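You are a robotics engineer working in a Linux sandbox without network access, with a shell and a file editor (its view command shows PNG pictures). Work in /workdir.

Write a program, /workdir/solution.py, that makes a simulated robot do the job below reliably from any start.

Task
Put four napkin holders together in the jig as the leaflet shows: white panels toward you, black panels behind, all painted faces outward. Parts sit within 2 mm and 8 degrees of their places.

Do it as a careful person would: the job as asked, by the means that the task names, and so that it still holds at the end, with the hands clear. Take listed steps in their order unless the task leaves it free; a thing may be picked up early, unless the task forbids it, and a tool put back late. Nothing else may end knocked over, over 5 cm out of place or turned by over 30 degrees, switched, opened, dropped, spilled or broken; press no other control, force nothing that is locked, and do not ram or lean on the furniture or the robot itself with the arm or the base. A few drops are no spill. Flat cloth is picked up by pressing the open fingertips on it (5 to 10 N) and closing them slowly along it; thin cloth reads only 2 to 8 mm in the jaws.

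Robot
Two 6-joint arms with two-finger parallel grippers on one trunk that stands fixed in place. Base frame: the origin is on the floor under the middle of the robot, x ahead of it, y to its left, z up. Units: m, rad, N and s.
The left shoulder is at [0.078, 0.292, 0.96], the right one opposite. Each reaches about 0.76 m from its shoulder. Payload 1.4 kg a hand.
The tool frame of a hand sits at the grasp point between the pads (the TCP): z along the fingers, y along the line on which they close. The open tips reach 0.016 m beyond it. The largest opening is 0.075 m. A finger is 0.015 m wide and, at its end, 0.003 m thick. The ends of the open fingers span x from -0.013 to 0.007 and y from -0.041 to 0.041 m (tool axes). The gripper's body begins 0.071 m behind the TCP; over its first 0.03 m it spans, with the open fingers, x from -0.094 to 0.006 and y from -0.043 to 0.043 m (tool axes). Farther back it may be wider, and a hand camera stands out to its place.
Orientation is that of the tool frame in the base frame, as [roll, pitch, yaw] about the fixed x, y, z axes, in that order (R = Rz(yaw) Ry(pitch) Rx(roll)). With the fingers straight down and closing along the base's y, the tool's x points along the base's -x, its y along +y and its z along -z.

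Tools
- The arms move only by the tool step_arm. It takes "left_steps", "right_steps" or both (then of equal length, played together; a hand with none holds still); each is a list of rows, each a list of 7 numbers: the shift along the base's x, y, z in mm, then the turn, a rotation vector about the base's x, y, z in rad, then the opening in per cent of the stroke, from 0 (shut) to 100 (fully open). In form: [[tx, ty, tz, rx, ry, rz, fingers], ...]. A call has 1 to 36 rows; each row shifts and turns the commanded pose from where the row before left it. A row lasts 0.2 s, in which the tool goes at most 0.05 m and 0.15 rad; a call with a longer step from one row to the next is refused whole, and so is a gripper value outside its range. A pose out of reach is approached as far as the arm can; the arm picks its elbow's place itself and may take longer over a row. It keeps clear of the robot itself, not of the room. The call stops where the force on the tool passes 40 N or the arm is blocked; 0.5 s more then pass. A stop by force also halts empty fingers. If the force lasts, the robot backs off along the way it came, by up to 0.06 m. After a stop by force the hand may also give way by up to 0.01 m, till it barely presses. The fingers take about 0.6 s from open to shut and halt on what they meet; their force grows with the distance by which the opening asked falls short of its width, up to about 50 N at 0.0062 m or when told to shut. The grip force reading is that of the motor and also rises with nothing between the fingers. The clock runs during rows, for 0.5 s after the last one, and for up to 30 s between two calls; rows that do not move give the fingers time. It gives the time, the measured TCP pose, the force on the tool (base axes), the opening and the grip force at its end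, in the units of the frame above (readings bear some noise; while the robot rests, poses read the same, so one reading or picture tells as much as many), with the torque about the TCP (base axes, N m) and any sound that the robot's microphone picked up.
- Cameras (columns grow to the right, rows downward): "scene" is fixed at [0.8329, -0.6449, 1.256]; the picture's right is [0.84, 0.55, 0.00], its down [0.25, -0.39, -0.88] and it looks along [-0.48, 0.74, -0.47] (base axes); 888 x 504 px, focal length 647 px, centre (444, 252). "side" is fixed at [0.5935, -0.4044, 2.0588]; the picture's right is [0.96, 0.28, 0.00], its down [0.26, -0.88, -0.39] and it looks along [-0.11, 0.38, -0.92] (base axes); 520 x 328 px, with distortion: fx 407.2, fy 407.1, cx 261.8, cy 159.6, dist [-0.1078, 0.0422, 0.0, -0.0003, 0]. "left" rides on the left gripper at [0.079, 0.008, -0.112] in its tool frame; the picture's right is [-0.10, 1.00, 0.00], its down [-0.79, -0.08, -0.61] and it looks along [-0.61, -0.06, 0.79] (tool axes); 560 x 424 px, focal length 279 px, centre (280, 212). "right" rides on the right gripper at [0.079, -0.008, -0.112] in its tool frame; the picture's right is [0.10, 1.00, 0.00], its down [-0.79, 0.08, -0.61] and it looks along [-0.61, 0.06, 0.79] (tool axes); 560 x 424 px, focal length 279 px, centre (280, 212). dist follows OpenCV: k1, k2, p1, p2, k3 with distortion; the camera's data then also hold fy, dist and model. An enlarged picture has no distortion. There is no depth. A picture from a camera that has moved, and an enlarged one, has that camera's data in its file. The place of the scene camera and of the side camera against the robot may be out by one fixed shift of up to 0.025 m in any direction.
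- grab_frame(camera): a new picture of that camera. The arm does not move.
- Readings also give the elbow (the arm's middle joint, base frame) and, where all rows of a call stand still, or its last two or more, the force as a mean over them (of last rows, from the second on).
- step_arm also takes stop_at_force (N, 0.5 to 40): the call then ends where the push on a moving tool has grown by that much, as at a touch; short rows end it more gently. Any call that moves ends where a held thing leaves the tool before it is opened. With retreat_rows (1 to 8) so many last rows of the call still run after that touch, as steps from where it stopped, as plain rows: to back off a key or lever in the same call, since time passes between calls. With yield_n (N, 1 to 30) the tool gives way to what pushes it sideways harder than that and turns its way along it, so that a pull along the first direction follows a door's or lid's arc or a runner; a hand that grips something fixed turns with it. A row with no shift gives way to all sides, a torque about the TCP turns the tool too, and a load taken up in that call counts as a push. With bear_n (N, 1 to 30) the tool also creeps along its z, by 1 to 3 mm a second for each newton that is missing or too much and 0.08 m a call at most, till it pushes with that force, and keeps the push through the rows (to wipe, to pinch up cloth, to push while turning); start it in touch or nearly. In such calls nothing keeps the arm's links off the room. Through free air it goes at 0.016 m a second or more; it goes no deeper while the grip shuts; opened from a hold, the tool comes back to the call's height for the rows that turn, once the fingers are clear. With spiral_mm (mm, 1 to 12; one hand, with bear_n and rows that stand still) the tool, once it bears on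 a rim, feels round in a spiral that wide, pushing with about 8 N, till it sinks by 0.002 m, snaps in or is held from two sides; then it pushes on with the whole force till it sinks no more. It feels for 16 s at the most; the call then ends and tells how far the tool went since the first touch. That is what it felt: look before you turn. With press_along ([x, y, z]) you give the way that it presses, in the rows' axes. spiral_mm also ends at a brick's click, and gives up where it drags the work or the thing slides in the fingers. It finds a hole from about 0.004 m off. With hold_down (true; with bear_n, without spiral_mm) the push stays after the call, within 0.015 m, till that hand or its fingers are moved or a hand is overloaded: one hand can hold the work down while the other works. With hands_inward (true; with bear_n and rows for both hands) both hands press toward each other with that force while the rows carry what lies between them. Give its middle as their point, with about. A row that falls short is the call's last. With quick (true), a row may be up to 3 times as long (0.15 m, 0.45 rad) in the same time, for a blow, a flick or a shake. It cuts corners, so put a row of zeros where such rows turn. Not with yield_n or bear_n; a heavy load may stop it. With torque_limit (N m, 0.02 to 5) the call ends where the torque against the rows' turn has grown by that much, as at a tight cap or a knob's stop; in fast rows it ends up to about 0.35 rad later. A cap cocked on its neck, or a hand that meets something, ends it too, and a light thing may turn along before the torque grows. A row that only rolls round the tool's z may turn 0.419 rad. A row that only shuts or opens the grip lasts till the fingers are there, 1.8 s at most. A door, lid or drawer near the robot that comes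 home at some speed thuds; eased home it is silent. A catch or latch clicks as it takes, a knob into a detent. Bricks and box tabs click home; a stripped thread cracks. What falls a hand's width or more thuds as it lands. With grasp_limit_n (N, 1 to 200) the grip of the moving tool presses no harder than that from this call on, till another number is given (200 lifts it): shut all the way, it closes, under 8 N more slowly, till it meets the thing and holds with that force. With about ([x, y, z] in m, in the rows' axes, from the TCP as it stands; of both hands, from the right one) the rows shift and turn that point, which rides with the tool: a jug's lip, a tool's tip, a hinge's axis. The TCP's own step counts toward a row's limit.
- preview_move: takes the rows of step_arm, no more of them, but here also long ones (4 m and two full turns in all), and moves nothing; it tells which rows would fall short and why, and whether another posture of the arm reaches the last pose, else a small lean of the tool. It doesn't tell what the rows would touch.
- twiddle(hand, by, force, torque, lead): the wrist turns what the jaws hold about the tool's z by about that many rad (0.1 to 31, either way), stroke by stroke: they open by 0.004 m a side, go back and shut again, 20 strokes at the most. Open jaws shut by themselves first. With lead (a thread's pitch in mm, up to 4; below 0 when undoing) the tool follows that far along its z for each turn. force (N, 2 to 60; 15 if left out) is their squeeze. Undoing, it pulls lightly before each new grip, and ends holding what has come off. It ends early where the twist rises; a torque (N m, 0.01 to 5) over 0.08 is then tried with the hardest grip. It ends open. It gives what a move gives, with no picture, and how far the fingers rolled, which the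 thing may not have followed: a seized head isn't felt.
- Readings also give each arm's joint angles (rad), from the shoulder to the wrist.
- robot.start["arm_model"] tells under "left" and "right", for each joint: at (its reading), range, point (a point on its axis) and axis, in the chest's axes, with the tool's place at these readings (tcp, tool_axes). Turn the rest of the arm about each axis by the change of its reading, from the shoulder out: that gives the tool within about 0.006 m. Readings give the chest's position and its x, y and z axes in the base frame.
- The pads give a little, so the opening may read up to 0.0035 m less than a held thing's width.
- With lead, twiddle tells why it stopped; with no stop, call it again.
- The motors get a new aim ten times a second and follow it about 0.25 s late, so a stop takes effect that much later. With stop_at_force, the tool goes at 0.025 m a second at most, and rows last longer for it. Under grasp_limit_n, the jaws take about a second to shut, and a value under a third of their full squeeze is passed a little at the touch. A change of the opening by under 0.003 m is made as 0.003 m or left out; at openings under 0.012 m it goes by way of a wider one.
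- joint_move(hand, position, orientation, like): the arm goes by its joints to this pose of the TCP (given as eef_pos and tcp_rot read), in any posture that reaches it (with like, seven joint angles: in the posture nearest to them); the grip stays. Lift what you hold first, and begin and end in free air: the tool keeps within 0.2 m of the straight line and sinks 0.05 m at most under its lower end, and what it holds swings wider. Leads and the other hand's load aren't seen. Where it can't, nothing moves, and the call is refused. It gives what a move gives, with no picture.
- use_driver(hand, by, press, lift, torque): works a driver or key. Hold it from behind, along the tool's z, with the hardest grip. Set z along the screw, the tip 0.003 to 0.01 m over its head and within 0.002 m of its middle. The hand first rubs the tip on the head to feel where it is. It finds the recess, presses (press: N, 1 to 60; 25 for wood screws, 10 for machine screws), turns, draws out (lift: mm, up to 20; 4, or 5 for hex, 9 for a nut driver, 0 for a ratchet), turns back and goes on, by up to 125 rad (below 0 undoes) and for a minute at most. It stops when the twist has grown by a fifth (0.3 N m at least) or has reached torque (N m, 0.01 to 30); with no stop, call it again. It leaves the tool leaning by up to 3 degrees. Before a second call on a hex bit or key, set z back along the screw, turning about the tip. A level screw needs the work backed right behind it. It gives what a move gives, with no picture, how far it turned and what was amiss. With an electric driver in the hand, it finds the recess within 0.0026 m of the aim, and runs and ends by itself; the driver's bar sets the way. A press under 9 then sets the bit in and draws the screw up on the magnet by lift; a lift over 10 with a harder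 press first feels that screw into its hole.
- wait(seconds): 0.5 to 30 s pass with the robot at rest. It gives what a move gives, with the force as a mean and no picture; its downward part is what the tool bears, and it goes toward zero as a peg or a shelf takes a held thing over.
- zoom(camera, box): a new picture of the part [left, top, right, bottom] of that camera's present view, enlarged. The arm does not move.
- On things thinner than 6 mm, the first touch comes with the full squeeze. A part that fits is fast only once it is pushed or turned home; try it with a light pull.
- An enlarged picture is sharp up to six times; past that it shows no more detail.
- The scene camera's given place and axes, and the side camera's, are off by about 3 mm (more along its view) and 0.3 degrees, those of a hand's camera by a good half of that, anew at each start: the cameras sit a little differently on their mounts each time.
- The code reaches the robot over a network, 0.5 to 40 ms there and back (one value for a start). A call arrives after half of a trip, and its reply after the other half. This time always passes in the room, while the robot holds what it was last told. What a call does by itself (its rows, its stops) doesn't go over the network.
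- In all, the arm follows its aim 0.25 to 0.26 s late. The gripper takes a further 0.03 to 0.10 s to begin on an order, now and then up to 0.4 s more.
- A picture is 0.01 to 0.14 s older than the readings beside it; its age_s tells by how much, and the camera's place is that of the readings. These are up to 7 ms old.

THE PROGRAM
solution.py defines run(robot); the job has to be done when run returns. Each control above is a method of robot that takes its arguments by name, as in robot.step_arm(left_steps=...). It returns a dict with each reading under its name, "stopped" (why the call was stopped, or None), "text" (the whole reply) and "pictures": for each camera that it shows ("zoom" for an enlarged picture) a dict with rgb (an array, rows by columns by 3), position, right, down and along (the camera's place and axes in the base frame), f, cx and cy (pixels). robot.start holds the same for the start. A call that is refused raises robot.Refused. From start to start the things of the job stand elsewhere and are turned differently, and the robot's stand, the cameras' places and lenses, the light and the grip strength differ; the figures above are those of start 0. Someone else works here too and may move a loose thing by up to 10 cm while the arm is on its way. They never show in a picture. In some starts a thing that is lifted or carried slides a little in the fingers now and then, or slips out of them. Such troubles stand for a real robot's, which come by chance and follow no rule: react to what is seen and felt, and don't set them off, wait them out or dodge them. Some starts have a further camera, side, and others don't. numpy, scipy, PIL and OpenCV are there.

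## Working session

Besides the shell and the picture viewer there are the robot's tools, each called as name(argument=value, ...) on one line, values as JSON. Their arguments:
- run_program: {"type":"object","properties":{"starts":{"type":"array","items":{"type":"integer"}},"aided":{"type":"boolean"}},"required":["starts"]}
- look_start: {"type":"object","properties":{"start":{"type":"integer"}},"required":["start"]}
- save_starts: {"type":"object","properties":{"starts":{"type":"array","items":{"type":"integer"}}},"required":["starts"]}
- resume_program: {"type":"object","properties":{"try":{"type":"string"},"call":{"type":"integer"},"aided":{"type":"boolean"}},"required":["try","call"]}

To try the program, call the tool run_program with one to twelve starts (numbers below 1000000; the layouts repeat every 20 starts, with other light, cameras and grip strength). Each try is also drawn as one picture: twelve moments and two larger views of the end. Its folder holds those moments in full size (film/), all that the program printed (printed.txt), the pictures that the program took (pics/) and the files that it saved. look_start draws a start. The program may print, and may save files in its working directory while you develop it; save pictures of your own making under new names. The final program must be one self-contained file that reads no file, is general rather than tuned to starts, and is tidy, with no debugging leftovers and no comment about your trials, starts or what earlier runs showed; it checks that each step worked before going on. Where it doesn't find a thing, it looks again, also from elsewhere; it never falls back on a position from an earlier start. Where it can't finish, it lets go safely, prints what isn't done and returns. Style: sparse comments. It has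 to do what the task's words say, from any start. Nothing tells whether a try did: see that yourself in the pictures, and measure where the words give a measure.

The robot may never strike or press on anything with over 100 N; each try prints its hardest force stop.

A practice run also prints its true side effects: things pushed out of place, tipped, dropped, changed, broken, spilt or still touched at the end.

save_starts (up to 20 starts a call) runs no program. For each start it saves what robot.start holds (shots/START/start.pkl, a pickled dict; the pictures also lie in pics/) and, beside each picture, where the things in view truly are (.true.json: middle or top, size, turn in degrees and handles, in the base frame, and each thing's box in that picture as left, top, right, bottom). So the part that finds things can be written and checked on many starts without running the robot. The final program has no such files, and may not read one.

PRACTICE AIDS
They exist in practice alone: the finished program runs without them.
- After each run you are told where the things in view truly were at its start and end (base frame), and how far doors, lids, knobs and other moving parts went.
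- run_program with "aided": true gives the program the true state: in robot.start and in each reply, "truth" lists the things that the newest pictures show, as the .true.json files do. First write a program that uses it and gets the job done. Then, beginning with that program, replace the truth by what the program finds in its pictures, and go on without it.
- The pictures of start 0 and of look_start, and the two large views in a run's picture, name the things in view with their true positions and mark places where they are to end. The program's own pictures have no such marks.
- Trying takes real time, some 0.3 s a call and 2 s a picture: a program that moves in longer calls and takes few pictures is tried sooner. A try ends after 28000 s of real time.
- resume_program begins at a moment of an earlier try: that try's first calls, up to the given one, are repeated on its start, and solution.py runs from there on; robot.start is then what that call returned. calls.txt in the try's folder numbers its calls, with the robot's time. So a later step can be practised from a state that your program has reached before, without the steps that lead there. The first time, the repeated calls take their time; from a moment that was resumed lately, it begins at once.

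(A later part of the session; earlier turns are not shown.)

```bash
cd /workdir && cat parts/e_cell.py
```

```text
# ---------------------------------------------------------------- finding things

TABLE_HEIGHT = 0.74
FIELD = np.stack(np.meshgrid(np.arange(-0.57, 0.57, 0.003), np.arange(-0.23, 0.3, 0.003), 0.012), -1)[:, :, 0]


class Part(Body):
    def __init__(self, kind, T):
        super().__init__(SHAPES[kind], T)
        self.kind, self.skin = kind, SKINS[kind]
        self.racked, self.seat = False, None
        self.half = np.array([50, 25, 2.75] if kind == "base" else [50, 34.5, 1.45]) * MM

    @property
    def top(self):
        """The frame of the face that looks up."""
        return max((self.T @ face for face in FACES[self.kind]), key=lambda T: T[2, 2])

    @property
    def underside(self):
        """Points all over the lower face, in the frame of the top."""
        return grid(np.linspace(-1, 1, 25), np.linspace(-1, 1, 13), -1).T * (self.half * [1, 1, 2] - [1.5 * MM, 1.5 * MM, 0])

    def level(self):
        """The nearest pose in which the faces are level."""
        top = self.top
        return shift(*top[:3, 3]) @ rot("z", math.atan2(top[1, 0], top[0, 0])) @ inv(top) @ self.T


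def matches(layers, points, reach, count):
    """Level poses, best first, at which score maps are high on some areas of a pattern and low on others.

    A layer is a map and a function that gives these two areas from the pattern's |x| and |y|.
    """
    pitch = points[0, 1, 0] - points[0, 0, 0]
    x, y = np.meshgrid(*[np.arange(-int(reach / pitch), int(reach / pitch) + 1) * pitch] * 2)
    angles = np.arange(0, math.pi, 5 * DEG)
    merits = np.zeros((len(angles), *points.shape[:2]))
    for merit, c, s in zip(merits, np.cos(angles), np.sin(angles)):
        for score, areas in layers:
            high, low = areas(abs(c * x + s * y), abs(c * y - s * x))
            kernel = 0.65 * high / high.sum() - 0.35 * low / low.sum()
            merit += cv2.filter2D(np.float32(score), -1, kernel, borderType=cv2.BORDER_CONSTANT)
    for _ in range(count):
        k, row, column = np.unravel_index(merits.argmax(), merits.shape)
        yield shift(*points[row, column]) @ rot("z", angles[k]), merits[k, row, column]
        merits[:, norm(points - points[row, column], axis=2) < 0.04] = -1


def framed(half_length, half_width, band):
    def areas(x, y):
        beyond = np.maximum(x - half_length, y - half_width)
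        return beyond < 0, (beyond >= 0) & (beyond < band)
    return areas


def bare_table(x, y):
    covered = (y < 0.092) & ((x < 0.135) | (abs(x - 0.23) < 0.063) | (abs(x - 0.375) < 0.045))
    return (x < 0.47) & (y < 0.15) & ~covered, covered


def tone(rgb):
    """Colour features in which shade counts for less than hue."""
    r, g, b = np.moveaxis(np.log(np.asarray(rgb) + 10.0), -1, 0)
    return np.stack([r - g, b - g, 0.5 * g], -1)


def likeness(seen, expected, colour):
    """From -1 where a pixel looks as expected to 1 where it has this colour."""
    seen, expected, colour = tone(seen), tone(expected), tone(colour)
    contrast = ((colour - expected) ** 2).sum(-1)
    score = (((seen - expected) ** 2).sum(-1) - ((seen - colour) ** 2).sum(-1)) / (contrast + 1e-6)
    return np.clip(1.5 * score, -1, 1) * (contrast > 0.04)


def balanced(view):
    """The picture, scaled so that the table has its usual green."""
    pixels = view.rgb[::4, ::4].reshape(-1, 3)
    green = pixels[(pixels[:, 1] > 1.2 * pixels[:, 0]) & (pixels[:, 1] > 1.12 * pixels[:, 2]) & (pixels[:, 1] > 40)]
    return GREEN / np.percentile(green, 60, axis=0) if len(green) > 100 else np.ones(3)


class Cell:
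    """The robot, and all that is known of what stands before it."""

    def __init__(self, robot):
        self.robot, self.rig, self.parts = robot, None, []
        self.chest = shift(*robot.start["chest position"])
        self.unseen = np.ones(FIELD.shape[:2])
        self.station = Body(station_solids())
        self.leaflet = Body(leaflet_solids(330), shift(y=0.11))
        self.arms = left, right = Arm(self, "left"), Arm(self, "right")
        left.other, right.other = right, left
        for kind, x in (("white", -0.23), ("black", 0.23)):
            for y in (-0.072, -0.024, 0.024, 0.072):
                self.parts.append(Part(kind, shift(x, y, 0.0115)))
                self.parts[-1].racked = True

    def note(self, reply):
        for arm in self.arms:
            before = arm.q
            arm.read(reply)
            if self.rig:
                self.rig.moved(arm, arm.q - before)
        self.sync()
        for arm in self.arms:
            if arm.load and arm.opening < 1 * MM:
                part, arm.load = arm.load, None
                self.lose(part)

    def forget(self, part):
        """Count a part as missing, most likely near where it last was."""
        self.parts.remove(part)
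        self.unseen = 0.1 + np.exp(-(norm(FIELD[..., :2] - part.T[:2, 3], axis=2) / 0.1) ** 2) * 5

    def lose(self, part):
        self.forget(part)
        raise Setback(f"a {part.kind} part is no longer where it was")

    def wait(self, seconds):
        self.note(self.robot.wait(seconds=seconds))

    def sync(self):
        for arm in self.arms:
            if arm.load:
                arm.load.T = arm.tool @ inv(arm.grasp)

    def shoot(self, camera, box=None):
        if box is None:
            return View(self.robot.grab_frame(camera=camera)["pictures"][camera])
        return View(self.robot.zoom(camera=camera, box=[float(x) for x in box])["pictures"]["zoom"])

    def scene(self, *without):
        held = [arm.load for arm in self.arms]
        return [self.station, self.leaflet] + [part for part in self.parts if part not in held + list(without)]

    def trunk(self):
        return Body(TRUNK, self.rig.floor() @ self.chest)

    def obstacles(self, arm, *without):
        load = [arm.other.load] if arm.other.load and arm.other.load not in without else []
        return self.scene(*without) + [self.trunk()] + arm.other.bodies() + load

    def spot_station(self, view, doubt):
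        """The station's pose in the robot's base frame, if this picture shows it."""
        points = np.stack(np.meshgrid(np.arange(0.1, 1.0, 0.005), np.arange(-0.8, 0.8, 0.005), TABLE_HEIGHT + 0.014), -1)
        points, view.T = points[:, :, 0], view.stated
        pixels, depth = view.project(points)
        r, g, b = np.moveaxis(view.sample(pixels) * balanced(view), -1, 0)
        wood = (r > 1.05 * g) & (g > 0.7 * r) & (b < 0.65 * r) & (r > 90)
        shown = view.holds(pixels) & (depth > 0)
        layers = [(np.where(wood, 1, -1) * shown, framed(0.135, 0.095, 0.03)),
                  (np.where((g > 1.15 * r) & (g > 1.1 * b), 1.5, -1.5) * shown, bare_table)]
        for T, _ in matches(layers, points, 0.5, 4):
            T = T @ shift(z=-0.014) @ rot("z", 0 if T[:2, 1] @ T[:2, 3] > 0 else math.pi)
            view.T = inv(T) @ view.stated
            whole = Body(self.station.solids + [moved(solid, part.T) for part in self.parts for solid in part.solids])
            for prior in (doubt, spread(3, 1)):
                result = fit_body([view], whole, [], prior)
            found = T @ whole.T
            if result.share > 0.45 and result.count > 120:
                return shift(*found[:2, 3], TABLE_HEIGHT) @ rot("z", math.atan2(found[1, 0], found[0, 0]))
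        return None

    def find_station(self):
        station = self.spot_station(View(self.robot.start["pictures"]["scene"]), spread(12, (0.4, 0.4, 2)))
        rough = station is None
        for swing in (0, -0.5, 0.5):
            for arm in self.arms:
                if station is None:
                    arm.sweep(arm.rest * [0, 1, 1, 1, 1, 1] + [swing, 0.2, -0.2, -0.3, 0, 0])
                    station = self.spot_station(self.shoot(arm.side), spread(10, 3))
        if station is None:
            raise Setback("the jig is not to be seen")
        self.rig = Rig(station, rough)

    def scene_view(self):
        view = self.shoot("scene")
        view.T = self.rig.floor() @ view.stated
        view.covers = [body for arm in self.arms for body in arm.bodies()] + [self.trunk()]
        view.placed = fit_camera(view, [self.station], self.scene(), spread(14, 0.4)).share > 0.45
        return view

    def find_leaflet(self, views):
        x, y, yaw = grid(np.arange(-0.16, 0.17, 0.01), np.arange(0.09, 0.33, 0.008), np.arange(-24, 25, 3) * DEG)
        tries = shift(x, y) @ rot("z", yaw)
        along, up = grid(np.linspace(-0.2, 0.2, 9), [0.03, 0.1, 0.2, 0.35, 0.6])
        face = np.c_[along, up * 0.134, up * 0.265]
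        beside = np.vstack([face[abs(along) > 0.19] * [1.1, 1, 1], face[up < 0.05] * [1, 0, 0] - [0, 0.01, 0]])
        merit = 0
        for view in views:
            pixels = np.stack(np.meshgrid(*(np.arange(0, n, 4.0) for n in view.size)), -1)
            score = likeness(view.sample(pixels) * balanced(view), GREEN, PAPER) * (view.cast(pixels, view.covers)[2] < 0)
            for points, sign in ((face, 1), (beside, -1)):
                pixels, depth = view.project(carry(tries, points))
                column, row = np.moveaxis(np.clip(pixels, 0, view.size - 4).astype(int) // 4, -1, 0)
                merit += sign * (score[row, column] * view.holds(pixels) * (depth > 0)).mean(1)
        scene, most = [body for body in self.scene() if body is not self.leaflet], 30
        for T in (tries[np.argmax(merit)], self.leaflet.T):
            leaflet = Body(leaflet_solids(), T)
            result = fit_body(views, leaflet, scene, spread((12, 6, 0.5), (0.2, 0.2, 2)))
            if result.share > 0.4 and result.count > most:
                self.leaflet, most = leaflet, result.count

    def loose(self, kind=None):
        return [part for part in self.scene()[2:] if not part.seat and kind in (None, part.kind)]

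    def refit(self, part, views, priors):
        """Correct a part's pose from pictures: True if it is there, False if it is gone, None if it is hidden."""
        before, scene = part.T, self.scene()
        # An empty pocket has the outline of a lying base.
        enough = 0.6 if part.kind == "base" and part in scene else 0.45
        for prior in priors:
            result = fit_body(views, part, scene, prior)
            if result.share > enough and result.count > 20:
                return True
            part.T = before
        return False if result.total > 30 and result.share < 0.33 else None

    def ground(self, part, view):
        """One picture tells distance poorly: slide a lying part along the line of sight till it rests on something."""
        if part.top[2, 2] > math.cos(1.5 * DEG):
            part.T = part.level()
        sight = (part.top - view.T)[:3, 3]
        if part.top[2, 2] < 0.8 or sight[2] > -0.2 * norm(sight):
            return
        slides = np.arange(5, -5, -0.25)[:, None] * MM * sight / sight[2]
        touching = clearance(carry(part.top, part.underside) + slides[:, None], 0, self.scene(part)) < 0.1 * MM
        if touching.any() and not touching[0]:
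            before, part.T = part.T, shift(*slides[touching.argmax()]) @ part.T
            if not self.refit(part, [view], [spread((2, 2, 0.1), (0.1, 0.1, 2))]):
                part.T = before

    def missing(self):
        return [kind for kind in SHAPES if sum(part.kind == kind for part in self.parts) < 4]

    def try_lying(self, view, kind, face, T):
        """The part of this kind that lies with this face up about where the picture shows T, if there is one."""
        ray = np.r_[(T - view.T)[:3, 3] / (T - view.T)[2, 3], 0, 0, 0]
        best, most = None, 55
        for turn in [0] if kind == "base" else [0, math.pi]:
            for height in np.arange(0.003, 0.04, 0.001):
                part = Part(kind, nudged(T, ray * (height - T[2, 3])) @ rot("z", turn) @ inv(face))
                if clearance(carry(part.T, part.skin)[None], 0, self.scene()[:1] + self.loose("base"))[0] > -0.5 * MM:
                    break
            fit_body([view], part, self.scene(), spread((4, 4, 1), (8, 8, 4), T) + np.outer(ray, ray) * (6 * MM) ** 2)
            result = fit_body([view], part, self.scene(), spread(2, 4))
            known = clearance((part.T @ face)[None, None, :3, 3], 0, self.parts)[0] < 2 * MM
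            if result.share > (0.7 if kind == "base" else 0.6) and result.count > most and not known:
                best, most = part, result.count
        return best

    def discover(self, view):
        """Update the loose parts from this picture; returns where it shows the table well."""
        for part in self.loose():
            if not part.racked and self.refit(part, [view], [spread(2, 2), spread(5, 5)]) is False:
                self.parts.remove(part)
        pixels, depth = view.project(FIELD)
        _, expected, owner = view.cast(pixels, self.scene() + view.covers)
        visible = view.holds(pixels) & (depth > 0) & (owner < len(self.scene())) & (owner != 1)
        seen = view.sample(pixels) * balanced(view)
        for kind in self.missing():
            areas = framed(0.05, 0.025 if kind == "base" else 0.035, 0.012)
            for face, colour in zip(FACES[kind], (PAINT.get(kind, WHITE), RAW)):
                for T, merit in matches([(likeness(seen, expected, colour) * visible, areas)], FIELD, 0.081, 5):
                    if merit < 0.33 or kind not in self.missing():
                        break
                    self.parts += filter(None, [self.try_lying(view, kind, face, T)])
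        for part in self.loose():
            if not part.racked and view.shows(part.top[None, :3, 3], self.scene())[0]:
                self.ground(part, view)
        return cv2.erode(np.uint8(visible), np.ones((17, 17))) > 0

    def nearest_arms(self, point):
        return sorted(self.arms, key=lambda arm: norm((self.rig.floor() @ arm.root)[:2, 3] - point[:2]))

    def search(self):
        """Look over the table for the missing parts, first where they are most likely."""
        for _ in range(14):
            if not self.missing():
                return
            worth = cv2.GaussianBlur(self.unseen * (FIELD[..., 1] < 0.2), (0, 0), 20, borderType=cv2.BORDER_CONSTANT)
            spot = FIELD[np.unravel_index(worth.argmax(), worth.shape)]
            self.unseen *= np.where(norm(FIELD - spot, axis=2) < 0.08, 0.5, 1)
            for arm in self.nearest_arms(spot):
                try:
                    arm.other.park()
                    view = arm.face([spot * [1, 1, 0] + [0, 0, 0.04]], span=(0.23, 0.3))
                except Setback:
                    continue
                self.unseen *= np.where(self.discover(view), 0.2, 1)
                break
        if self.missing():
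            raise Setback(f"a {self.missing()[0]} part is not to be found")

    def survey(self):
        """Find the jig and the leaflet, and teach each hand's camera where it is."""
        self.find_station()
        views = [view for view in [self.scene_view()] if view.placed]
        if views:
            self.find_leaflet(views)
        for arm in self.nearest_arms(np.zeros(3))[::-1]:
            for attempt in range(4):
                arm.other.park()
                view = arm.face([[0, 0, 0.04]], span=(0.3, 0.36))
                if view.placed and not arm.calibrated:
                    self.discover(view)
                    arm.calibrate()
                    view = arm.locate()
                if view.placed and (arm.calibrated or attempt > 1):
                    break
            else:
                raise Setback(f"the {arm.side} hand's camera does not make out the jig")
            views.append(view)
            self.find_leaflet(views)
            self.unseen *= np.where(self.discover(view), 0.2, 1)
```

```bash
cd /workdir && cat parts/f_plan.py
```

```text
# ---------------------------------------------------------------- choosing grips

HALF_TURN = rot("z", math.pi)
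REGRIP = 20.0
TABLE_EDGE = -0.195
UPRIGHT = 20 * DEG


class Grips:
    """Tool poses in a part's frame, the width that they hold, and what speaks against each."""

    def __init__(self, poses, width, cost):
        self.poses, self.width, self.cost = poses, width, cost + np.zeros(len(poses))
        self.opening = min(width + 0.011, STROKE)

    def where(self, chosen):
        return Grips(self.poses[chosen], self.width, self.cost[chosen])

    def best(self, extra, count):
        """The cheapest few, once this is added to their cost."""
        total = self.cost + extra
        return Grips(self.poses, self.width, total).where(np.argsort(total)[:min(count, np.isfinite(total).sum())])


def edge_grips(top, width, depth, places):
    """Across a lying part whose upper face has the frame top, with the fingertips this deep."""
    along, tilt, cant, flip = grid(np.array(places) * MM, np.arange(-52, 53, 6.5) * DEG,
                                   np.array([0, 9, -9, 18, -18]) * DEG, [0, math.pi])
    height = -depth + 6.3 * MM * abs(np.sin(tilt)) - 0.44 * width * abs(np.sin(cant))
    poses = shift(along, 0, height) @ rot("x", cant) @ rot("z", flip) @ rot("y", math.pi + tilt) @ shift(z=-0.016)
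    return Grips(top @ poses, width, tilt ** 2 + 20 * abs(along) + 8 * abs(cant))


def face_grips():
    """On the faces of a panel, from all round its rim."""
    rim = np.array([(x, z) for x in (-38, -26, -13, 0, 13, 26, 38) for z in (11, 57)]
                   + [(x, z) for x in (-38, 38) for z in (26, 42)]) * MM
    spot, tilt, flip = grid(range(len(rim)), np.arange(-180, 180, 7.5) * DEG, [0, math.pi])
    x, z = rim[spot.astype(int)].T
    poses = shift(x, 0, z) @ rot("y", math.pi + tilt) @ rot("z", flip)
    tips, roots = (abs(carry(poses, [[0, 0, depth]])[:, 0] - [0, 0, 0.0344]) for depth in (0.016, -0.024))
    fits = (tips[:, 0] < 0.044) & (tips[:, 2] < 0.028) & ((roots[:, 0] > 0.05) | (roots[:, 2] > 0.0344))
    return Grips(poses, 0.003, 0.5 * tilt ** 2 + 15 * abs(x)).where(fits)


GRIPS = {"base": [edge_grips(top, 0.05, 0.0047, [0, 4, -4, 15, -15, 28, -28, 36, -36, 42, -42]) for top in FACES["base"]],
         "white": [face_grips()] + [edge_grips(top, 0.069, 0.0027, [0, 6, -6]) for top in FACES["white"]]}
GRIPS["black"] = GRIPS["white"]


class Place:
    """Where a part belongs: a pocket of the jig, or a pair of slots in the base that lies in a pocket."""

    def __init__(self, name, kind, T, pocket=None):
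        self.name, self.kind, self.local, self.pocket, self.part = name, kind, T, pocket, None

    @property
    def T(self):
        if self.pocket is None:
            return self.local
        return (self.pocket.part.T if self.pocket.part else self.pocket.local) @ self.local

    def variants(self):
        return [self.T, self.T @ HALF_TURN] if self.kind == "base" else [self.T]


def rise(kind):
    """How far a part is lifted before it travels."""
    return 0.045 if kind == "base" else 0.095


def held(arm):
    return Grips(arm.grasp[None], arm.width, 0)


def effort(arm, tools, opening, lift, bodies, slack=0):
    """Cost of working at each tool pose and rising from it; infinite where the arm cannot. Slack trims the margins."""
    q = arm.joints(shift(z=np.array([0, 0.15, 0.5, 1]) * lift)[:, None] @ tools)
    margin = leeway(q).min(0) + 0.05 * slack
    able = np.flatnonzero(margin > 0)
    for level in q:
        if len(able):
            able = able[arm.room(level[able], bodies, opening) > -(0.4 + 1.5 * slack) * MM]
    cost = np.full(len(tools), np.inf)
    cost[able] = 0.15 / (margin[able] + 0.05)
    return cost


def apart(holding, grips):
    """The room that each grip leaves to a hand that holds the part, also on its way in."""
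    first = Body(finger_solids(min(holding.width + 0.021, STROKE)) + PALM, shift(z=1) @ holding.poses[0])
    points, margins = hand_skin(min(grips.width + 0.023, STROKE))
    tools = shift(z=1) @ grips.poses
    return np.min([clearance(carry(tools @ shift(z=-back), points), margins + 4 * MM, [first])
                   for back in (0, 0.02, 0.045)], axis=0)


class Planner:
    def __init__(self, cell):
        self.cell, self.failures = cell, 0

    def surroundings(self, *without):
        return self.cell.scene(*without) + [self.cell.trunk()]

    def picking(self, arm, part, grips):
        return effort(arm, part.T @ grips.poses, grips.opening, rise(part.kind), self.surroundings(part))

    def placing(self, arm, part, grips, place, slack=0):
        """Cost of setting a part in its place with each grip, for each way round."""
        cost = np.full((len(place.variants()), len(grips.poses)), np.inf)
        steady = ((abs(grips.poses[:, 0, 3]) < 0.031 + 0.005 * slack) & (grips.poses[:, 2, 2] < -0.6 + 0.06 * slack)
                  & (abs(grips.poses[:, 1, 1]) > 0.9))
        bodies = self.surroundings(part)
        for row, T in zip(cost, place.variants()):
            row[steady] = effort(arm, T @ grips.poses[steady], grips.opening - 0.003, rise(part.kind), bodies, slack)
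        return cost

    def setters(self, arm, part, place, count):
        """The best grips with which this arm can set a part in its place."""
        grips = GRIPS[part.kind][0]
        return grips.best(self.placing(arm, part, grips, place).min(0), count)

    @staticmethod
    def covers(part, place):
        """Whether a loose part is in the way of a place."""
        column = np.vstack([carry(shift(z=z) @ place.T, SKINS[place.kind]) for z in (0, 0.006, 0.012)])
        return clearance(column[None], 0, [part])[0] < 3 * MM

    def open_places(self, part, places):
        others = [other for other in self.cell.loose() if other is not part]
        return [place for place in places if not any(self.covers(other, place) for other in others)]

    def onward(self, arm, part, grips, places):
        """Cost of getting a part from each grip of this arm into one of the places."""
        if part.kind == "base" and grips.poses[0, 2, 2] < 0:
            cost = np.full(len(grips.poses), REGRIP)
        else:
            own = any(len(self.setters(arm, part, place, 1).poses) for place in places)
            cost = np.full(len(grips.poses), (2 if own else 3) * REGRIP)
            for place in places:
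                final = self.setters(arm.other, part, place, 6)
                for k in range(len(final.poses)):
                    spare = apart(final.where([k]), grips)
                    cost = np.minimum(cost, np.where(spare > 3 * MM, REGRIP + final.cost[k] - 100 * spare + 2, np.inf))
        for place in self.open_places(part, places):
            cost = np.minimum(cost, self.placing(arm, part, grips, place).min(0))
        return cost

    def fetch(self, part, places):
        """The cheapest way to pick a part up, as an arm and a grip, or None."""
        options = []
        for arm, grips in itertools.product(self.cell.arms, GRIPS[part.kind]):
            grips = grips.best(self.picking(arm, part, grips), 400)
            if len(grips.poses):
                whim = random.uniform(0, 1.5 * self.failures + 1e-9, len(grips.poses))
                options.append((arm, grips.best(self.onward(arm, part, grips, places) + whim, 1)))
        return min(options, key=lambda option: option[1].cost[0], default=None)

    def resting_spot(self, arm, pockets):
        """A tool pose that lays the held base on free table, whence it can be taken to a pocket."""
        part, bodies = arm.load, self.surroundings()
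        x, y, yaw = grid(np.arange(-0.42, 0.43, 0.03), np.arange(-0.16, 0.17, 0.025), np.arange(0, 360, 15) * DEG)
        spots = shift(x, y, 0.0055) @ rot("z", yaw)
        rim = carry(spots, part.skin * [1, 1, 0] + [0, 0, 0.004])
        spots = spots[(rim[..., 1].min(1) > TABLE_EDGE) & (clearance(rim, 0, bodies) > 9 * MM)]
        closing = arm.grasp[:3, 1] * np.sign(arm.grasp[1, 1])
        grasp = rot("x", -math.atan2(closing[2], closing[1])) @ arm.grasp
        points, margins = hand_skin(0.061)
        lowest = min((carry(grasp, points)[:, 2] - margins).min(), carry(grasp, arm.cargo)[:, 2].min())
        grasp = shift(z=-0.005 - lowest) @ grasp
        cost = effort(arm, spots @ grasp, 0.061, 0.045, bodies)
        spots, cost = spots[np.isfinite(cost)], cost[np.isfinite(cost)]
        onward = 3 * REGRIP + 100 * norm(spots[:, :2, 3] - (self.cell.rig.floor() @ shift(0.4))[:2, 3], axis=1)
        for taker, pocket in itertools.product(self.cell.arms, pockets):
            grips = self.setters(taker, part, pocket, 4)
            for grip, extra in zip(grips.poses, grips.cost):
                onward = np.minimum(onward, effort(taker, spots @ grip, grips.opening + 0.008, 0.045, bodies) + extra)
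        if not len(spots):
            raise Setback("no free spot to lay a base on")
        return spots[np.argmin(cost + onward)] @ grasp

    def meeting(self, giver, places):
        """Where the giver should hold its part out, and the grip with which the other hand takes it."""
        taker, part, bodies = giver.other, giver.load, self.surroundings()
        grips = GRIPS[part.kind][0]
        spare = apart(held(giver), grips)
        grips = grips.best(np.where(spare > 0, -100 * spare, np.inf), 600)
        grips = grips.best(self.onward(taker, part, grips, places), 600)
        ways = shift(z=np.array([0, -0.05]))
        for count in (30, 60, 60, 150, 600):
            chosen = grips.where(grips.cost < grips.cost[:1] + REGRIP / 2) if count < 600 else grips
            chosen = chosen.best(random.uniform(0, count / 100, len(chosen.cost)), count)
            poses = shift(*carry(self.cell.rig.floor(), random.uniform((0.28, -0.2, 0.88), (0.52, 0.2, 1.05), (20000, 3))).T)
            poses[:, :3, :3] = Rotation.random(len(poses), random).as_matrix()
            poses = poses[poses[:, 1, 3] > TABLE_EDGE + 0.05]
            q = giver.joints(poses @ giver.grasp @ ways[:, None])
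            keep = np.flatnonzero(leeway(q).min(0) > 0.15)[:60000 // count]
            poses, own, q = poses[keep], leeway(q[:, keep]).min(0), q[0, keep]
            reach = taker.joints(poses[:, None] @ chosen.poses @ ways[:, None, None])
            other = leeway(reach).min(0)
            cost = (0.3 / own + abs(q - giver.q) @ LEVERS + 6 * poses[:, 2, 3])[:, None] + chosen.cost
            cost = np.where(other > 0.1, cost + 0.3 / np.maximum(other, 0.1), np.inf)
            for i, k in zip(*np.unravel_index(np.argsort(cost, axis=None)[:min(150, np.isfinite(cost).sum())], cost.shape)):
                if (giver.room(q[i, None], bodies, cargo=giver.cargo)[0] > TRANSIT
                        and taker.room(reach[:, i, k], bodies + giver.bodies(q[i])[1:]).min() > 1.5 * TRANSIT):
                    return q[i], chosen.where([k])
        raise Setback("the hands find no way to meet")

    def dumping(self, arm):
        """A tool pose that brings the held part down onto free table, as flat as may be."""
        x, y, heading, tilt, roll = random.uniform((-0.4, -0.15, -3.2, 0, -3.2), (0.4, 0.15, 3.2, 1, 3.2), (4000, 5)).T
        tools = shift(x, y) @ rot("z", heading) @ rot("y", math.pi - tilt) @ rot("z", roll)
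        tools[:, 2, 3] = 2 * MM - carry(tools, arm.cargo)[..., 2].min(1)
        cargo, bodies = carry(tools, arm.cargo), self.surroundings()
        free = (clearance(cargo * [1, 1, 0] + [0, 0, 0.01], 0, bodies) > 9 * MM) & (cargo[..., 1].min(1) > TABLE_EDGE)
        cost = effort(arm, tools[free], arm.width + 0.009, 0.045, bodies) + 100 * cargo[free, :, 2].max(1)
        if not np.isfinite(cost).any():
            raise Setback("no free spot to lay a part on")
        return tools[free][np.argmin(cost)]

    def touches(self, part):
        """Tool poses from which the shut fingertips can draw a lying part along.

        Upright fingertips hold by friction. Slanted ones slide, so they start beside a slot and hook a corner into it.
        """
        count = 40000
        hook = (random.uniform(size=count) < 0.95) & (part.kind == "base")
        heading, roll = random.uniform(-math.pi, math.pi, (2, count))
        tilt = np.where(hook, random.uniform(0.5, 1.1, count), random.uniform(-UPRIGHT, UPRIGHT, count))
        tools = rot("z", heading) @ rot("y", math.pi - tilt) @ rot("z", roll * hook)
        tips = carry(tools, grid((-0.0055, 0.0055), (-0.003, 0.003), (0.016, 0.01)).T)
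        weight = np.exp((tips[..., 2].min(1, keepdims=True) - tips[..., 2]) / (0.2 * MM))
        lowest = np.einsum("nk,nkc->nc", weight / weight.sum(1, keepdims=True), tips)
        flanks = tips - lowest[:, None]
        blunt = (abs(flanks[..., :2]) * [0.25, 0.4] - flanks[..., 2:]).max((1, 2)) > 0.1 * MM
        spots = random.uniform(-1, 1, (count, 3)) * (part.half - 10 * MM) * [1, 1, 0]
        spots[hook] = np.sign(spots[hook]) * [0.028, 0.015, 0]
        tools[:, :3, 3] = spots - lowest
        under = carry(part.top, part.underside)
        gaps = np.minimum(clearance(under[:, None], 0, self.surroundings(part)), under[:, 2] - under[:, 2].min())
        borne = part.underside[gaps < 2.5 * MM, None, :2] + grid((-MM, MM), (-MM, MM)).T
        sides = ConvexHull(borne.reshape(-1, 2)).equations
        overhang = np.maximum((spots[:, :2] @ sides[:, :2].T + sides[:, 2]).max(1) + 3 * MM, 0)
        cost = tilt ** 2 + 20 * norm(spots, axis=1) + 600 * overhang
        return Grips(part.top @ tools, 0, cost).where(~(hook & blunt))

    def slides(self, part):
        """Poses to which a lying part can be drawn: down on the table, or still on what bears it."""
        bodies, level = self.surroundings(part), shift(z=2 * part.half[2] - part.top[2, 3]) @ part.level()
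        outline, middle = carry(part.T, part.skin) + [0, 0, 1.5 * MM], part.top[:3, 3]
        least = min(clearance(outline[None], 0, bodies)[0], 1 * MM) - 1 * MM
        for length, heading in grid([0.02, 0.04, 0.07, 0.1, 0.14, 0.19], np.arange(0, 360, 20) * DEG).T:
            slide = length * np.array([math.cos(heading), math.sin(heading), 0])
            swept = outline + np.linspace(0, slide, 20)[:, None]
            if clearance(swept, 0, bodies).min() < least or (middle + slide)[1] < TABLE_EDGE + 0.035:
                continue
            if clearance(carry(shift(*slide + [0, 0, 0.004]) @ level, part.skin)[None], 0, bodies)[0] > 3 * MM:
                yield shift(*slide) @ level
            elif clearance(swept[-1:], 0, bodies)[0] < 3 * MM:
                yield shift(*slide) @ part.T

    def coaxing(self, part):
        """How to drag a part to where it can be gripped: the arm, the tool's pose on it and the part's new pose."""
        start, bodies, best, least = part.T, self.surroundings(part), None, np.inf
        touches, reach = self.touches(part), []
        for arm in self.cell.arms:
            near = touches.best(np.where(leeway(arm.joints(touches.poses)) > 0, 0, np.inf), 2000)
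            reach.append((arm, near.best(effort(arm, shift(z=0.002) @ near.poses, 0, 0.03, bodies), 60)))
        for end, (arm, tools) in itertools.product(self.slides(part), reach):
            slide = (end - start)[:3, 3]
            for share in (1, 0.66, 0.33):
                drawn = shift(*slide * [share, share, share == 1] + [0, 0, 0.002]) @ tools.poses
                tools = tools.best(effort(arm, drawn, 0, 0.03, bodies) / 3, 60)
            cost = 0.3 * tools.cost.min(initial=np.inf) + 15 * norm(slide) + random.uniform(0, 0.1 + self.failures)
            if cost + 1 < least:
                part.T, grips = end, GRIPS[part.kind][0]
                ease = np.sort(np.concatenate([grips.cost + self.picking(hand, part, grips) for hand in self.cell.arms]))
                cost += min(ease[8], 30 + 100 * norm((self.cell.rig.floor() @ arm.root - end)[:2, 3]))
                if cost < least:
                    best, least = (arm, tools.poses[0], end), cost
        part.T = start
        return best
```

```bash
cd /workdir && cat parts/g_job.py
```

```text
# ---------------------------------------------------------------- the job

def squared(part, grasp):
    """A grasp as the closed jaws make it: on the part's middle plane and square to it."""
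    axis = np.eye(3)[abs(grasp[:3, 1]).argmax()]
    middle = (part.solids[0].low + part.solids[0].high) / 2
    closing = grasp[:3, 1] * np.sign(grasp[:3, 1] @ axis)
    return nudged(grasp, np.r_[axis * (middle - grasp[:3, 3]), np.cross(closing, axis)])


def sits(part, place):
    limits = np.repeat([MM, DEG], 3) * ((2.5, 2.5, 2, 7, 2, 2) if place.pocket else (1.8, 1.8, 1.4, 1.8, 1.4, 1.6))
    return any(np.all(abs(gap(T, part.T)) < limits) for T in place.variants())


def lean(part, place):
    return abs(gap(place.T, part.T)[3])


class Job:
    def __init__(self, robot):
        self.cell = Cell(robot)
        self.plan = Planner(self.cell)
        rows = [[Place(f"{row} {side}", "base", shift(x, y, 0.0175)) for side, x in (("left", -0.064), ("right", 0.064))]
                for row, y in (("back", 0.046), ("front", -0.046))]
        walls = [("black", shift(y=0.02) @ HALF_TURN), ("white", shift(y=-0.02))]
        # The leaflet's order: all bases, then row by row from the back, black before white.
        self.steps = [rows[0] + rows[1]] + [[Place(pocket.name, kind, T, pocket) for pocket in row]
                                            for row in rows for kind, T in walls]
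        self.places = [place for step in self.steps for place in step]
        self.fumbles = 0

    # -- taking

    def sight(self, arm, part):
        """Find a part again from close by. The rack says where a racked one is; a lying one has to show itself."""
        if part.racked and not arm.locate().placed:
            raise Setback("the rack is not to be made out")
        view = arm.shoot(arm.frame(carry(part.T, part.corners), 190))
        if part.racked:
            self.cell.refit(part, [view], [spread((0.5, 0.3, 0.2), (1, 0.2, 0.3))])
        elif not self.cell.refit(part, [view], [spread(2, 3), spread(6, 7)]):
            self.cell.lose(part)
        return view

    def arrive(self, arm, part, grip, opening, height):
        """Go over a part, and tell whether it lies as expected."""
        planned = part.T
        arm.other.park()
        arm.grip(opening)
        arm.travel(arm.joints(shift(z=height) @ part.T @ grip))
        if part.racked:
            self.sight(arm, part)
        else:
            arm.locate()
            self.cell.ground(part, self.sight(arm, part))
        return amiss(planned, part.T) < 5 * MM

    def clasp(self, arm, part, width):
        before = arm.asked
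        arm.grip(0)
        if not max(width - 0.0045, 1.2 * MM) < arm.opening < width + 0.003:
            arm.grip(before)
            raise Setback(f"the {arm.side} hand did not get the {part.kind} part")
        arm.load, arm.width, arm.grasp = part, width, squared(part, inv(part.T) @ arm.tool)
        part.racked = False
        self.cell.sync()

    def pick(self, arm, part, grip):
        lift, bodies = rise(part.kind), self.plan.surroundings(part)
        for opening in np.minimum(grip.opening + np.array([0.009, 0.004, 0]), STROKE):
            if np.isfinite(effort(arm, part.T @ grip.poses, opening, lift, bodies)[0]):
                break
        if not self.arrive(arm, part, grip.poses[0], opening, lift):
            return

        def look():
            return arm.locate() if part.racked else self.sight(arm, part)

        arm.steer(lambda: shift(z=0.016 if grip.width > 0.01 else 0.04) @ part.T @ grip.poses[0], look, 2 * MM)
        arm.steer(lambda: part.T @ grip.poses[0], look, 1.5 * MM, 3, pace=5 * MM, stop_at_force=20)
        self.clasp(arm, part, grip.width)
        start = arm.tool
        arm.move(shift(z=0.018) @ start, pace=4 * MM)
        arm.move(shift(z=lift) @ start)

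    def drag(self, part):
        """Draw a part over the table under the shut fingertips."""
        way = self.plan.coaxing(part)
        if way is None:
            raise Setback(f"a {part.kind} part lies out of reach")
        arm, touch, end = way
        grip, slide = inv(part.T) @ touch, (end - part.T)[:2, 3]
        if not self.arrive(arm, part, grip, 0, 0.03):
            return
        arm.steer(lambda: shift(z=0.005) @ part.T @ grip, lambda: self.sight(arm, part), 1.8 * MM)
        tip = inv(part.top) @ part.T @ grip @ shift(z=0.016)
        hooks = -tip[2, 2] < math.cos(UPRIGHT) - 0.01
        down = shift(z=(part.T @ grip - arm.tool)[2, 3] - (0.009 if hooks else 0.003)) @ arm.tool
        caught = shift(*part.top[:3, 1] * np.sign(tip[1, 3]) * 0.012 * hooks) @ down
        arm.follow([arm.tool, down, caught, shift(*slide) @ caught, shift(*slide, 0.015) @ caught], 4 * MM)
        arm.move(shift(z=0.03) @ arm.tool)
        part.T = end
        self.cell.forget(part)
        self.plan.failures += 0.5

    # -- holding

    def gauge(self, arm, views):
        """Correct the held part's pose in the hand from pictures."""
        slides = [spread((2, 0.5, 2), (0.6, 2, 0.6), arm.tool), spread((8, 3, 8), (3, 10, 3), arm.tool)]
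        if not self.cell.refit(arm.load, views, slides):
            raise Setback(f"the {arm.load.kind} part is not to be made out in the hand")
        arm.grasp = inv(arm.load.T) @ arm.tool

    @staticmethod
    def release(arm):
        start, arm.load = arm.tool, None
        arm.grip(arm.width + 0.009)
        arm.move(shift(z=0.045) @ start, pace=8 * MM)

    def lay_down(self, arm, tool):
        arm.other.park()
        arm.travel(arm.joints(shift(z=0.045) @ tool))
        arm.locate()
        arm.steer(lambda: tool, arm.locate, 1.5 * MM, 3, pace=6 * MM, stop_at_force=20)
        self.release(arm)

    def discard(self, arm):
        part = arm.load
        self.lay_down(arm, self.plan.dumping(arm))
        self.cell.forget(part)

    def hand_over(self, giver, places):
        taker, part = giver.other, giver.load
        q, grip = self.plan.meeting(giver, places)
        taker.park()
        giver.travel(q)
        giver.locate()
        taker.grip(grip.width + 0.023)

        def tool(back):
            return part.T @ grip.poses[0] @ shift(z=-back)

        # The taker sees the part edge on as it closes in, so it has a look at the face beforehand.
        face = part.T @ FACES[part.kind][0]
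        towards = (tool(0.05) @ taker.mount - face)[:3, 3]
        towards /= norm(towards)
        normal = face[:3, 2] * np.sign(face[:3, 2] @ (towards + [0, 0, 1]))
        facing = towards + 0.8 * normal + [0, 0, 0.4]
        taker.face([face[:3, 3] + 0.006 * normal], span=(0.17, 0.24), facing=facing / norm(facing))
        self.gauge(giver, [taker.shoot(taker.frame(carry(part.T, part.corners), 190))])
        taker.travel(taker.joints(tool(0.05)))
        taker.steer(lambda: tool(0.035), None, 3 * MM)
        try:
            taker.steer(lambda: tool(0), None, 2 * MM, 3, pace=6 * MM, stop_at_force=20)
            self.clasp(taker, part, grip.width)
        except Setback:
            taker.move(tool(0.05), pace=8 * MM)
            raise
        giver.load = None
        giver.grip(giver.width + 0.021)
        giver.move(giver.tool @ shift(z=-0.05), pace=8 * MM)

    # -- setting in

    def lay_in(self, arm, home, look):
        """Dip one corner of a base into its pocket, then lay it flat against the end wall and the side wall in turn."""
        signs = np.array([(1, 1, 0), (1, -1, 0), (-1, 1, 0), (-1, -1, 0)])
        corners = signs * [0.05, 0.025, 0] - [0, 0, 0.0055]
        pivots = shift(*corners.T)
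        edges = home @ pivots @ rot("x", -7 * DEG * signs[:, 1]) @ inv(pivots)
        dips = edges @ pivots @ rot("y", 3.5 * DEG * signs[:, 0]) @ inv(pivots)
        cost = effort(arm, shift(z=0.006) @ dips @ arm.grasp, 0.05, 0.01, self.plan.surroundings(), slack=1)
        k = np.argmin(cost + random.uniform(0, 0.2, 4))
        dip, edge = dips[k], edges[k]

        def tool(T, along, across, up=1.2):
            return shift(*(home[:3, :3] @ (signs[k] * [along, across, 0]) + [0, 0, up]) * MM) @ T @ arm.grasp

        def heights():
            return (carry(arm.load.T, corners) - carry(home, corners))[:, 2]

        arm.steer(lambda: tool(dip, -3, -3, 7), look, 3 * MM, 2)
        for _ in range(3):
            arm.move(tool(dip, -3, -3), pace=2.5 * MM)
            look()
            if heights()[k] < 2.5 * MM:
                break
        # It hovers meanwhile: pressed down, it would not slide, and pressed sideways, it would not sink.
        arm.follow([arm.tool, tool(dip, 4, -3), tool(edge, 3.5, -3), tool(edge, 0, -2), tool(edge, 0, 4),
                    tool(home, 0, 3.5), tool(home, 0, 0, 0), tool(home, 0, 0, -3)], 2 * MM)
        look()
        return heights().max() < 2.4 * MM

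    @staticmethod
    def slot_in(arm, place, look):
        """Lower a panel's tabs into their slots; where they land beside them, lift, correct and lower again."""
        def tool(height):
            return shift(z=height) @ place.T @ arm.grasp

        arm.steer(lambda: tool(0.008), look, 1.6 * MM, 3)
        way = [arm.tool]
        for _ in range(6):
            step = damped(gap(arm.load.T, place.T)) * [1, 1, 0, 1, 1, 1]
            above = nudged(way[-1], step) if len(way) > 1 else nudged(arm.tool, step)
            depth = 0.011 if len(way) > 1 else (arm.load.T - place.T)[2, 3] + 0.0025
            arm.follow(way + [above, shift(z=-depth) @ above], 1.8 * MM)
            look()
            log("   LAND", gap(place.T, arm.load.T) * U)
            if (arm.load.T - place.T)[2, 3] < 3 * MM:
                for _ in range(3):
                    if carry(inv(place.T) @ arm.load.T, [[-0.04, 0, 0], [0.04, 0, 0]])[:, 2].max() < 1 * MM:
                        return True
                    arm.move(shift(z=-0.002) @ tool(0), pace=1 * MM)
                    look()
                return False
            way = [arm.tool, shift(z=0.011) @ arm.tool]
        return False

    @staticmethod
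    def right(arm, place, grip):
        """The slots leave a panel room to lean; taking hold of it from above sets it upright."""
        arm.grip(0.021)
        arm.steer(lambda: shift(z=0.002) @ place.T @ grip, arm.locate, 1.5 * MM, 2, pace=6 * MM, stop_at_force=20)
        arm.grip(0)
        arm.width = 0.003
        arm.move(shift(z=-0.002) @ arm.tool)

    def insert(self, arm, place):
        cell, part, helper = self.cell, arm.load, arm.other
        way = np.argmin(self.plan.placing(arm, part, held(arm), place, slack=1))

        def tool(height):
            return shift(z=height) @ place.variants()[way] @ arm.grasp

        helper.park()
        arm.travel(arm.joints(tool(rise(part.kind))))
        arm.locate()
        around = carry(place.T, grid((-0.06, 0.06), (-0.03, 0.03), (-0.005, 0.02)).T)
        if place.pocket:
            arm.move(tool(0.03))
            helper.face(carry(place.T, grid((-0.04, 0, 0.04), 0, 0.004).T), span=(0.16, 0.24),
                        facing=np.array([0, -0.82, 0.57]), bodies=arm.bodies(arm.joints(tool(0))))

        def second_view():
            return [helper.locate(helper.frame(np.vstack([around, carry(part.T, part.corners)])))] if place.pocket else []

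        def look():
            views = [arm.locate(arm.frame(around, 260))] + second_view()
            if not any(view.placed for view in views):
                raise Setback("the jig is not to be made out")
            if place.pocket:
                cell.refit(place.pocket.part, views, [spread((0.3, 0.3, 0.02), (0.02, 0.02, 0.3))])
            self.gauge(arm, views)
            log("   LOOK err", gap(place.variants()[way], part.T) * U)

        look()
        for _ in range(4):
            if not np.isfinite(self.plan.placing(arm, part, held(arm), place, slack=1.5)[way, 0]):
                raise Setback(f"the {part.kind} part lies badly in the hand")
            arm.steer(lambda: tool(0.014), look, 4 * MM)
            if self.slot_in(arm, place, look) if place.pocket else self.lay_in(arm, place.variants()[way], look):
                break
            arm.move(shift(z=0.016) @ arm.tool, pace=5 * MM)
            look()
        else:
            raise Setback(f"the {part.kind} part does not go in")
        for attempt in range(7):
            if attempt:
                self.right(arm, place, arm.grasp)
            self.release(arm)
            cell.wait(1.5)
            priors = [spread(0.5, (3, 0.5, 0.5)) if place.pocket else spread(1, 1.5), spread(5, 6)]
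            if not cell.refit(part, [arm.locate(arm.frame(around, 260))] + second_view(), priors):
                cell.lose(part)
            log("   FINAL err", gap(place.variants()[way], part.T) * U)
            if not sits(part, place):
                raise Setback(f"the {part.kind} part does not sit")
            if not place.pocket or lean(part, place) < 1.5 * DEG:
                break
        if not place.pocket:
            part.T = part.T @ HALF_TURN if way else part.T
            part.T = nudged(place.T, gap(place.T, part.T) * [1, 1, 0, 0, 0, 1])
        place.part, part.seat, self.plan.failures = part, place, 0

    # -- the whole

    def deliver(self, arm, places):
        """Set the held part in, or pass it on to a better grip."""
        part, plan = arm.load, self.plan
        if arm.width > 0.01:
            with contextlib.suppress(Setback):
                self.gauge(arm, [arm.shoot(arm.frame(carry(part.T, part.corners)))])
        places = plan.open_places(part, places)
        costs = [plan.placing(arm, part, held(arm), place, slack=1).min() for place in places]
        log("HOLD", arm.side, six(arm.grasp), np.array(costs))
        if np.isfinite(costs).any():
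            self.insert(arm, places[np.argmin(costs)])
        elif part.kind == "base" and arm.grasp[2, 2] < 0:
            self.lay_down(arm, plan.resting_spot(arm, [pocket for pocket in self.steps[0] if not pocket.part]))
        else:
            self.hand_over(arm, places)

    def choose(self, places):
        """Pick up the most fitting part for one of these places, or make one fit to be picked up."""
        cell, plan, kind, options = self.cell, self.plan, places[0].kind, []
        for part in cell.loose(kind):
            way = plan.fetch(part, places)
            cost = way[1].cost[0] if way else 5 * REGRIP + random.uniform()
            cost -= 6 * REGRIP * any(plan.covers(part, place) for place in places) + 3 * REGRIP * (not part.racked)
            # The hand leans over the jig to reach the far black panels, so they go first.
            options.append((cost - 900 * part.T[1, 3] * (kind == "black"), part, way))
        _, part, way = min(options, key=lambda option: option[0])
        log("CHOOSE", kind, six(part.T), [round(o[0], 1) for o in options], way and (way[0].side, six(way[1].poses[0]), way[1].cost))
        if way:
            self.pick(way[0], part, way[1])
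        else:
            self.drag(part)

    def inspect(self):
        """Look the holders over from both sides, and open the places whose parts do not sit."""
        views = []
        for arm in self.cell.nearest_arms(np.zeros(3))[::-1]:
            arm.other.park()
            side = -0.45 if arm.side == "left" else 0.45
            try:
                arm.face([[0, 0, 0.1]], span=(0.2, 0.28), facing=np.array([side, -0.45, 0.77]))
            except Setback:
                continue
            views.append(arm.locate(arm.frame(grid((-0.13, 0.13), (-0.09, 0.09), (0, 0.09)).T)))
        views = [view for view in views if view.placed]
        if not views:
            raise Setback("the holders are not to be made out")
        walls = [place for place in self.places if place.pocket]
        for place in walls[::-1]:
            part = place.part
            seen = self.cell.refit(part, views, [spread(0.5, (2, 0.5, 0.5)), spread(3, 4)])
            log("   INSPECT", place.kind, place.name, seen, gap(place.T, part.T) * U)
            if seen is False or not sits(part, place):
                place.part = part.seat = None
        if not all(place.part for place in walls):
            return False
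        for place, arm in itertools.product(walls, self.cell.nearest_arms(np.zeros(3))):
            if lean(place.part, place) > 2.5 * DEG and self.plan.failures < 6:
                for grip in self.plan.setters(arm, place.part, place, 1).poses:
                    arm.other.park()
                    arm.travel(arm.joints(shift(z=0.045) @ place.T @ grip))
                    arm.steer(lambda: shift(z=0.045) @ place.T @ grip, arm.locate, 2 * MM)
                    self.right(arm, place, grip)
                    self.release(arm)
                    self.plan.failures += 1
                    return False
        return True

    def withdraw(self):
        """Lift the hands that are down among things."""
        for arm in self.cell.arms:
            if arm.room(arm.q[None], self.cell.scene(), cargo=arm.cargo)[0] < TRANSIT:
                arm.move(shift(z=0.045) @ arm.tool, pace=8 * MM)

    def advance(self):
        """Do what comes next; True once all is done and checked."""
        places = next(filter(None, ([place for place in step if not place.part] for step in self.steps)), [])
        holder = next((arm for arm in self.cell.arms if arm.load), None)
        if holder and self.fumbles >= 5:
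            self.discard(holder)
        elif holder:
            self.deliver(holder, places)
        elif self.cell.missing():
            self.cell.search()
        elif places:
            self.choose(places)
        else:
            return self.inspect()
        return False

    def work(self):
        for _ in range(250):
            try:
                if self.plan.failures:
                    self.withdraw()
                if self.advance():
                    return
                self.fumbles = 0
            except (Setback, self.cell.robot.Refused) as reason:
                log("SETBACK", reason)
                self.plan.failures += 1
                self.fumbles += 1
                if self.plan.failures > 16:
                    raise
        raise Setback("the work makes no headway")

    def leave(self):
        """Lay down whatever is still held, and take the hands clear."""
        self.withdraw()
        for arm in sorted(self.cell.arms, key=lambda arm: arm.load is not None) * 2:
            with contextlib.suppress(Setback, self.cell.robot.Refused):
                if arm.load:
                    self.discard(arm)
                arm.park()


def run(robot):
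    job = Job(robot)
    try:
        job.cell.survey()
        job.work()
        print("The four napkin holders are put together.")
    except (Setback, robot.Refused) as reason:
        undone = [f"{place.name} {place.kind}" for place in job.places if not place.part]
        print(f"Stopped, as {reason}. Not done: {', '.join(undone) or 'the last check'}.")
    if job.cell.rig:
        job.leave()
```

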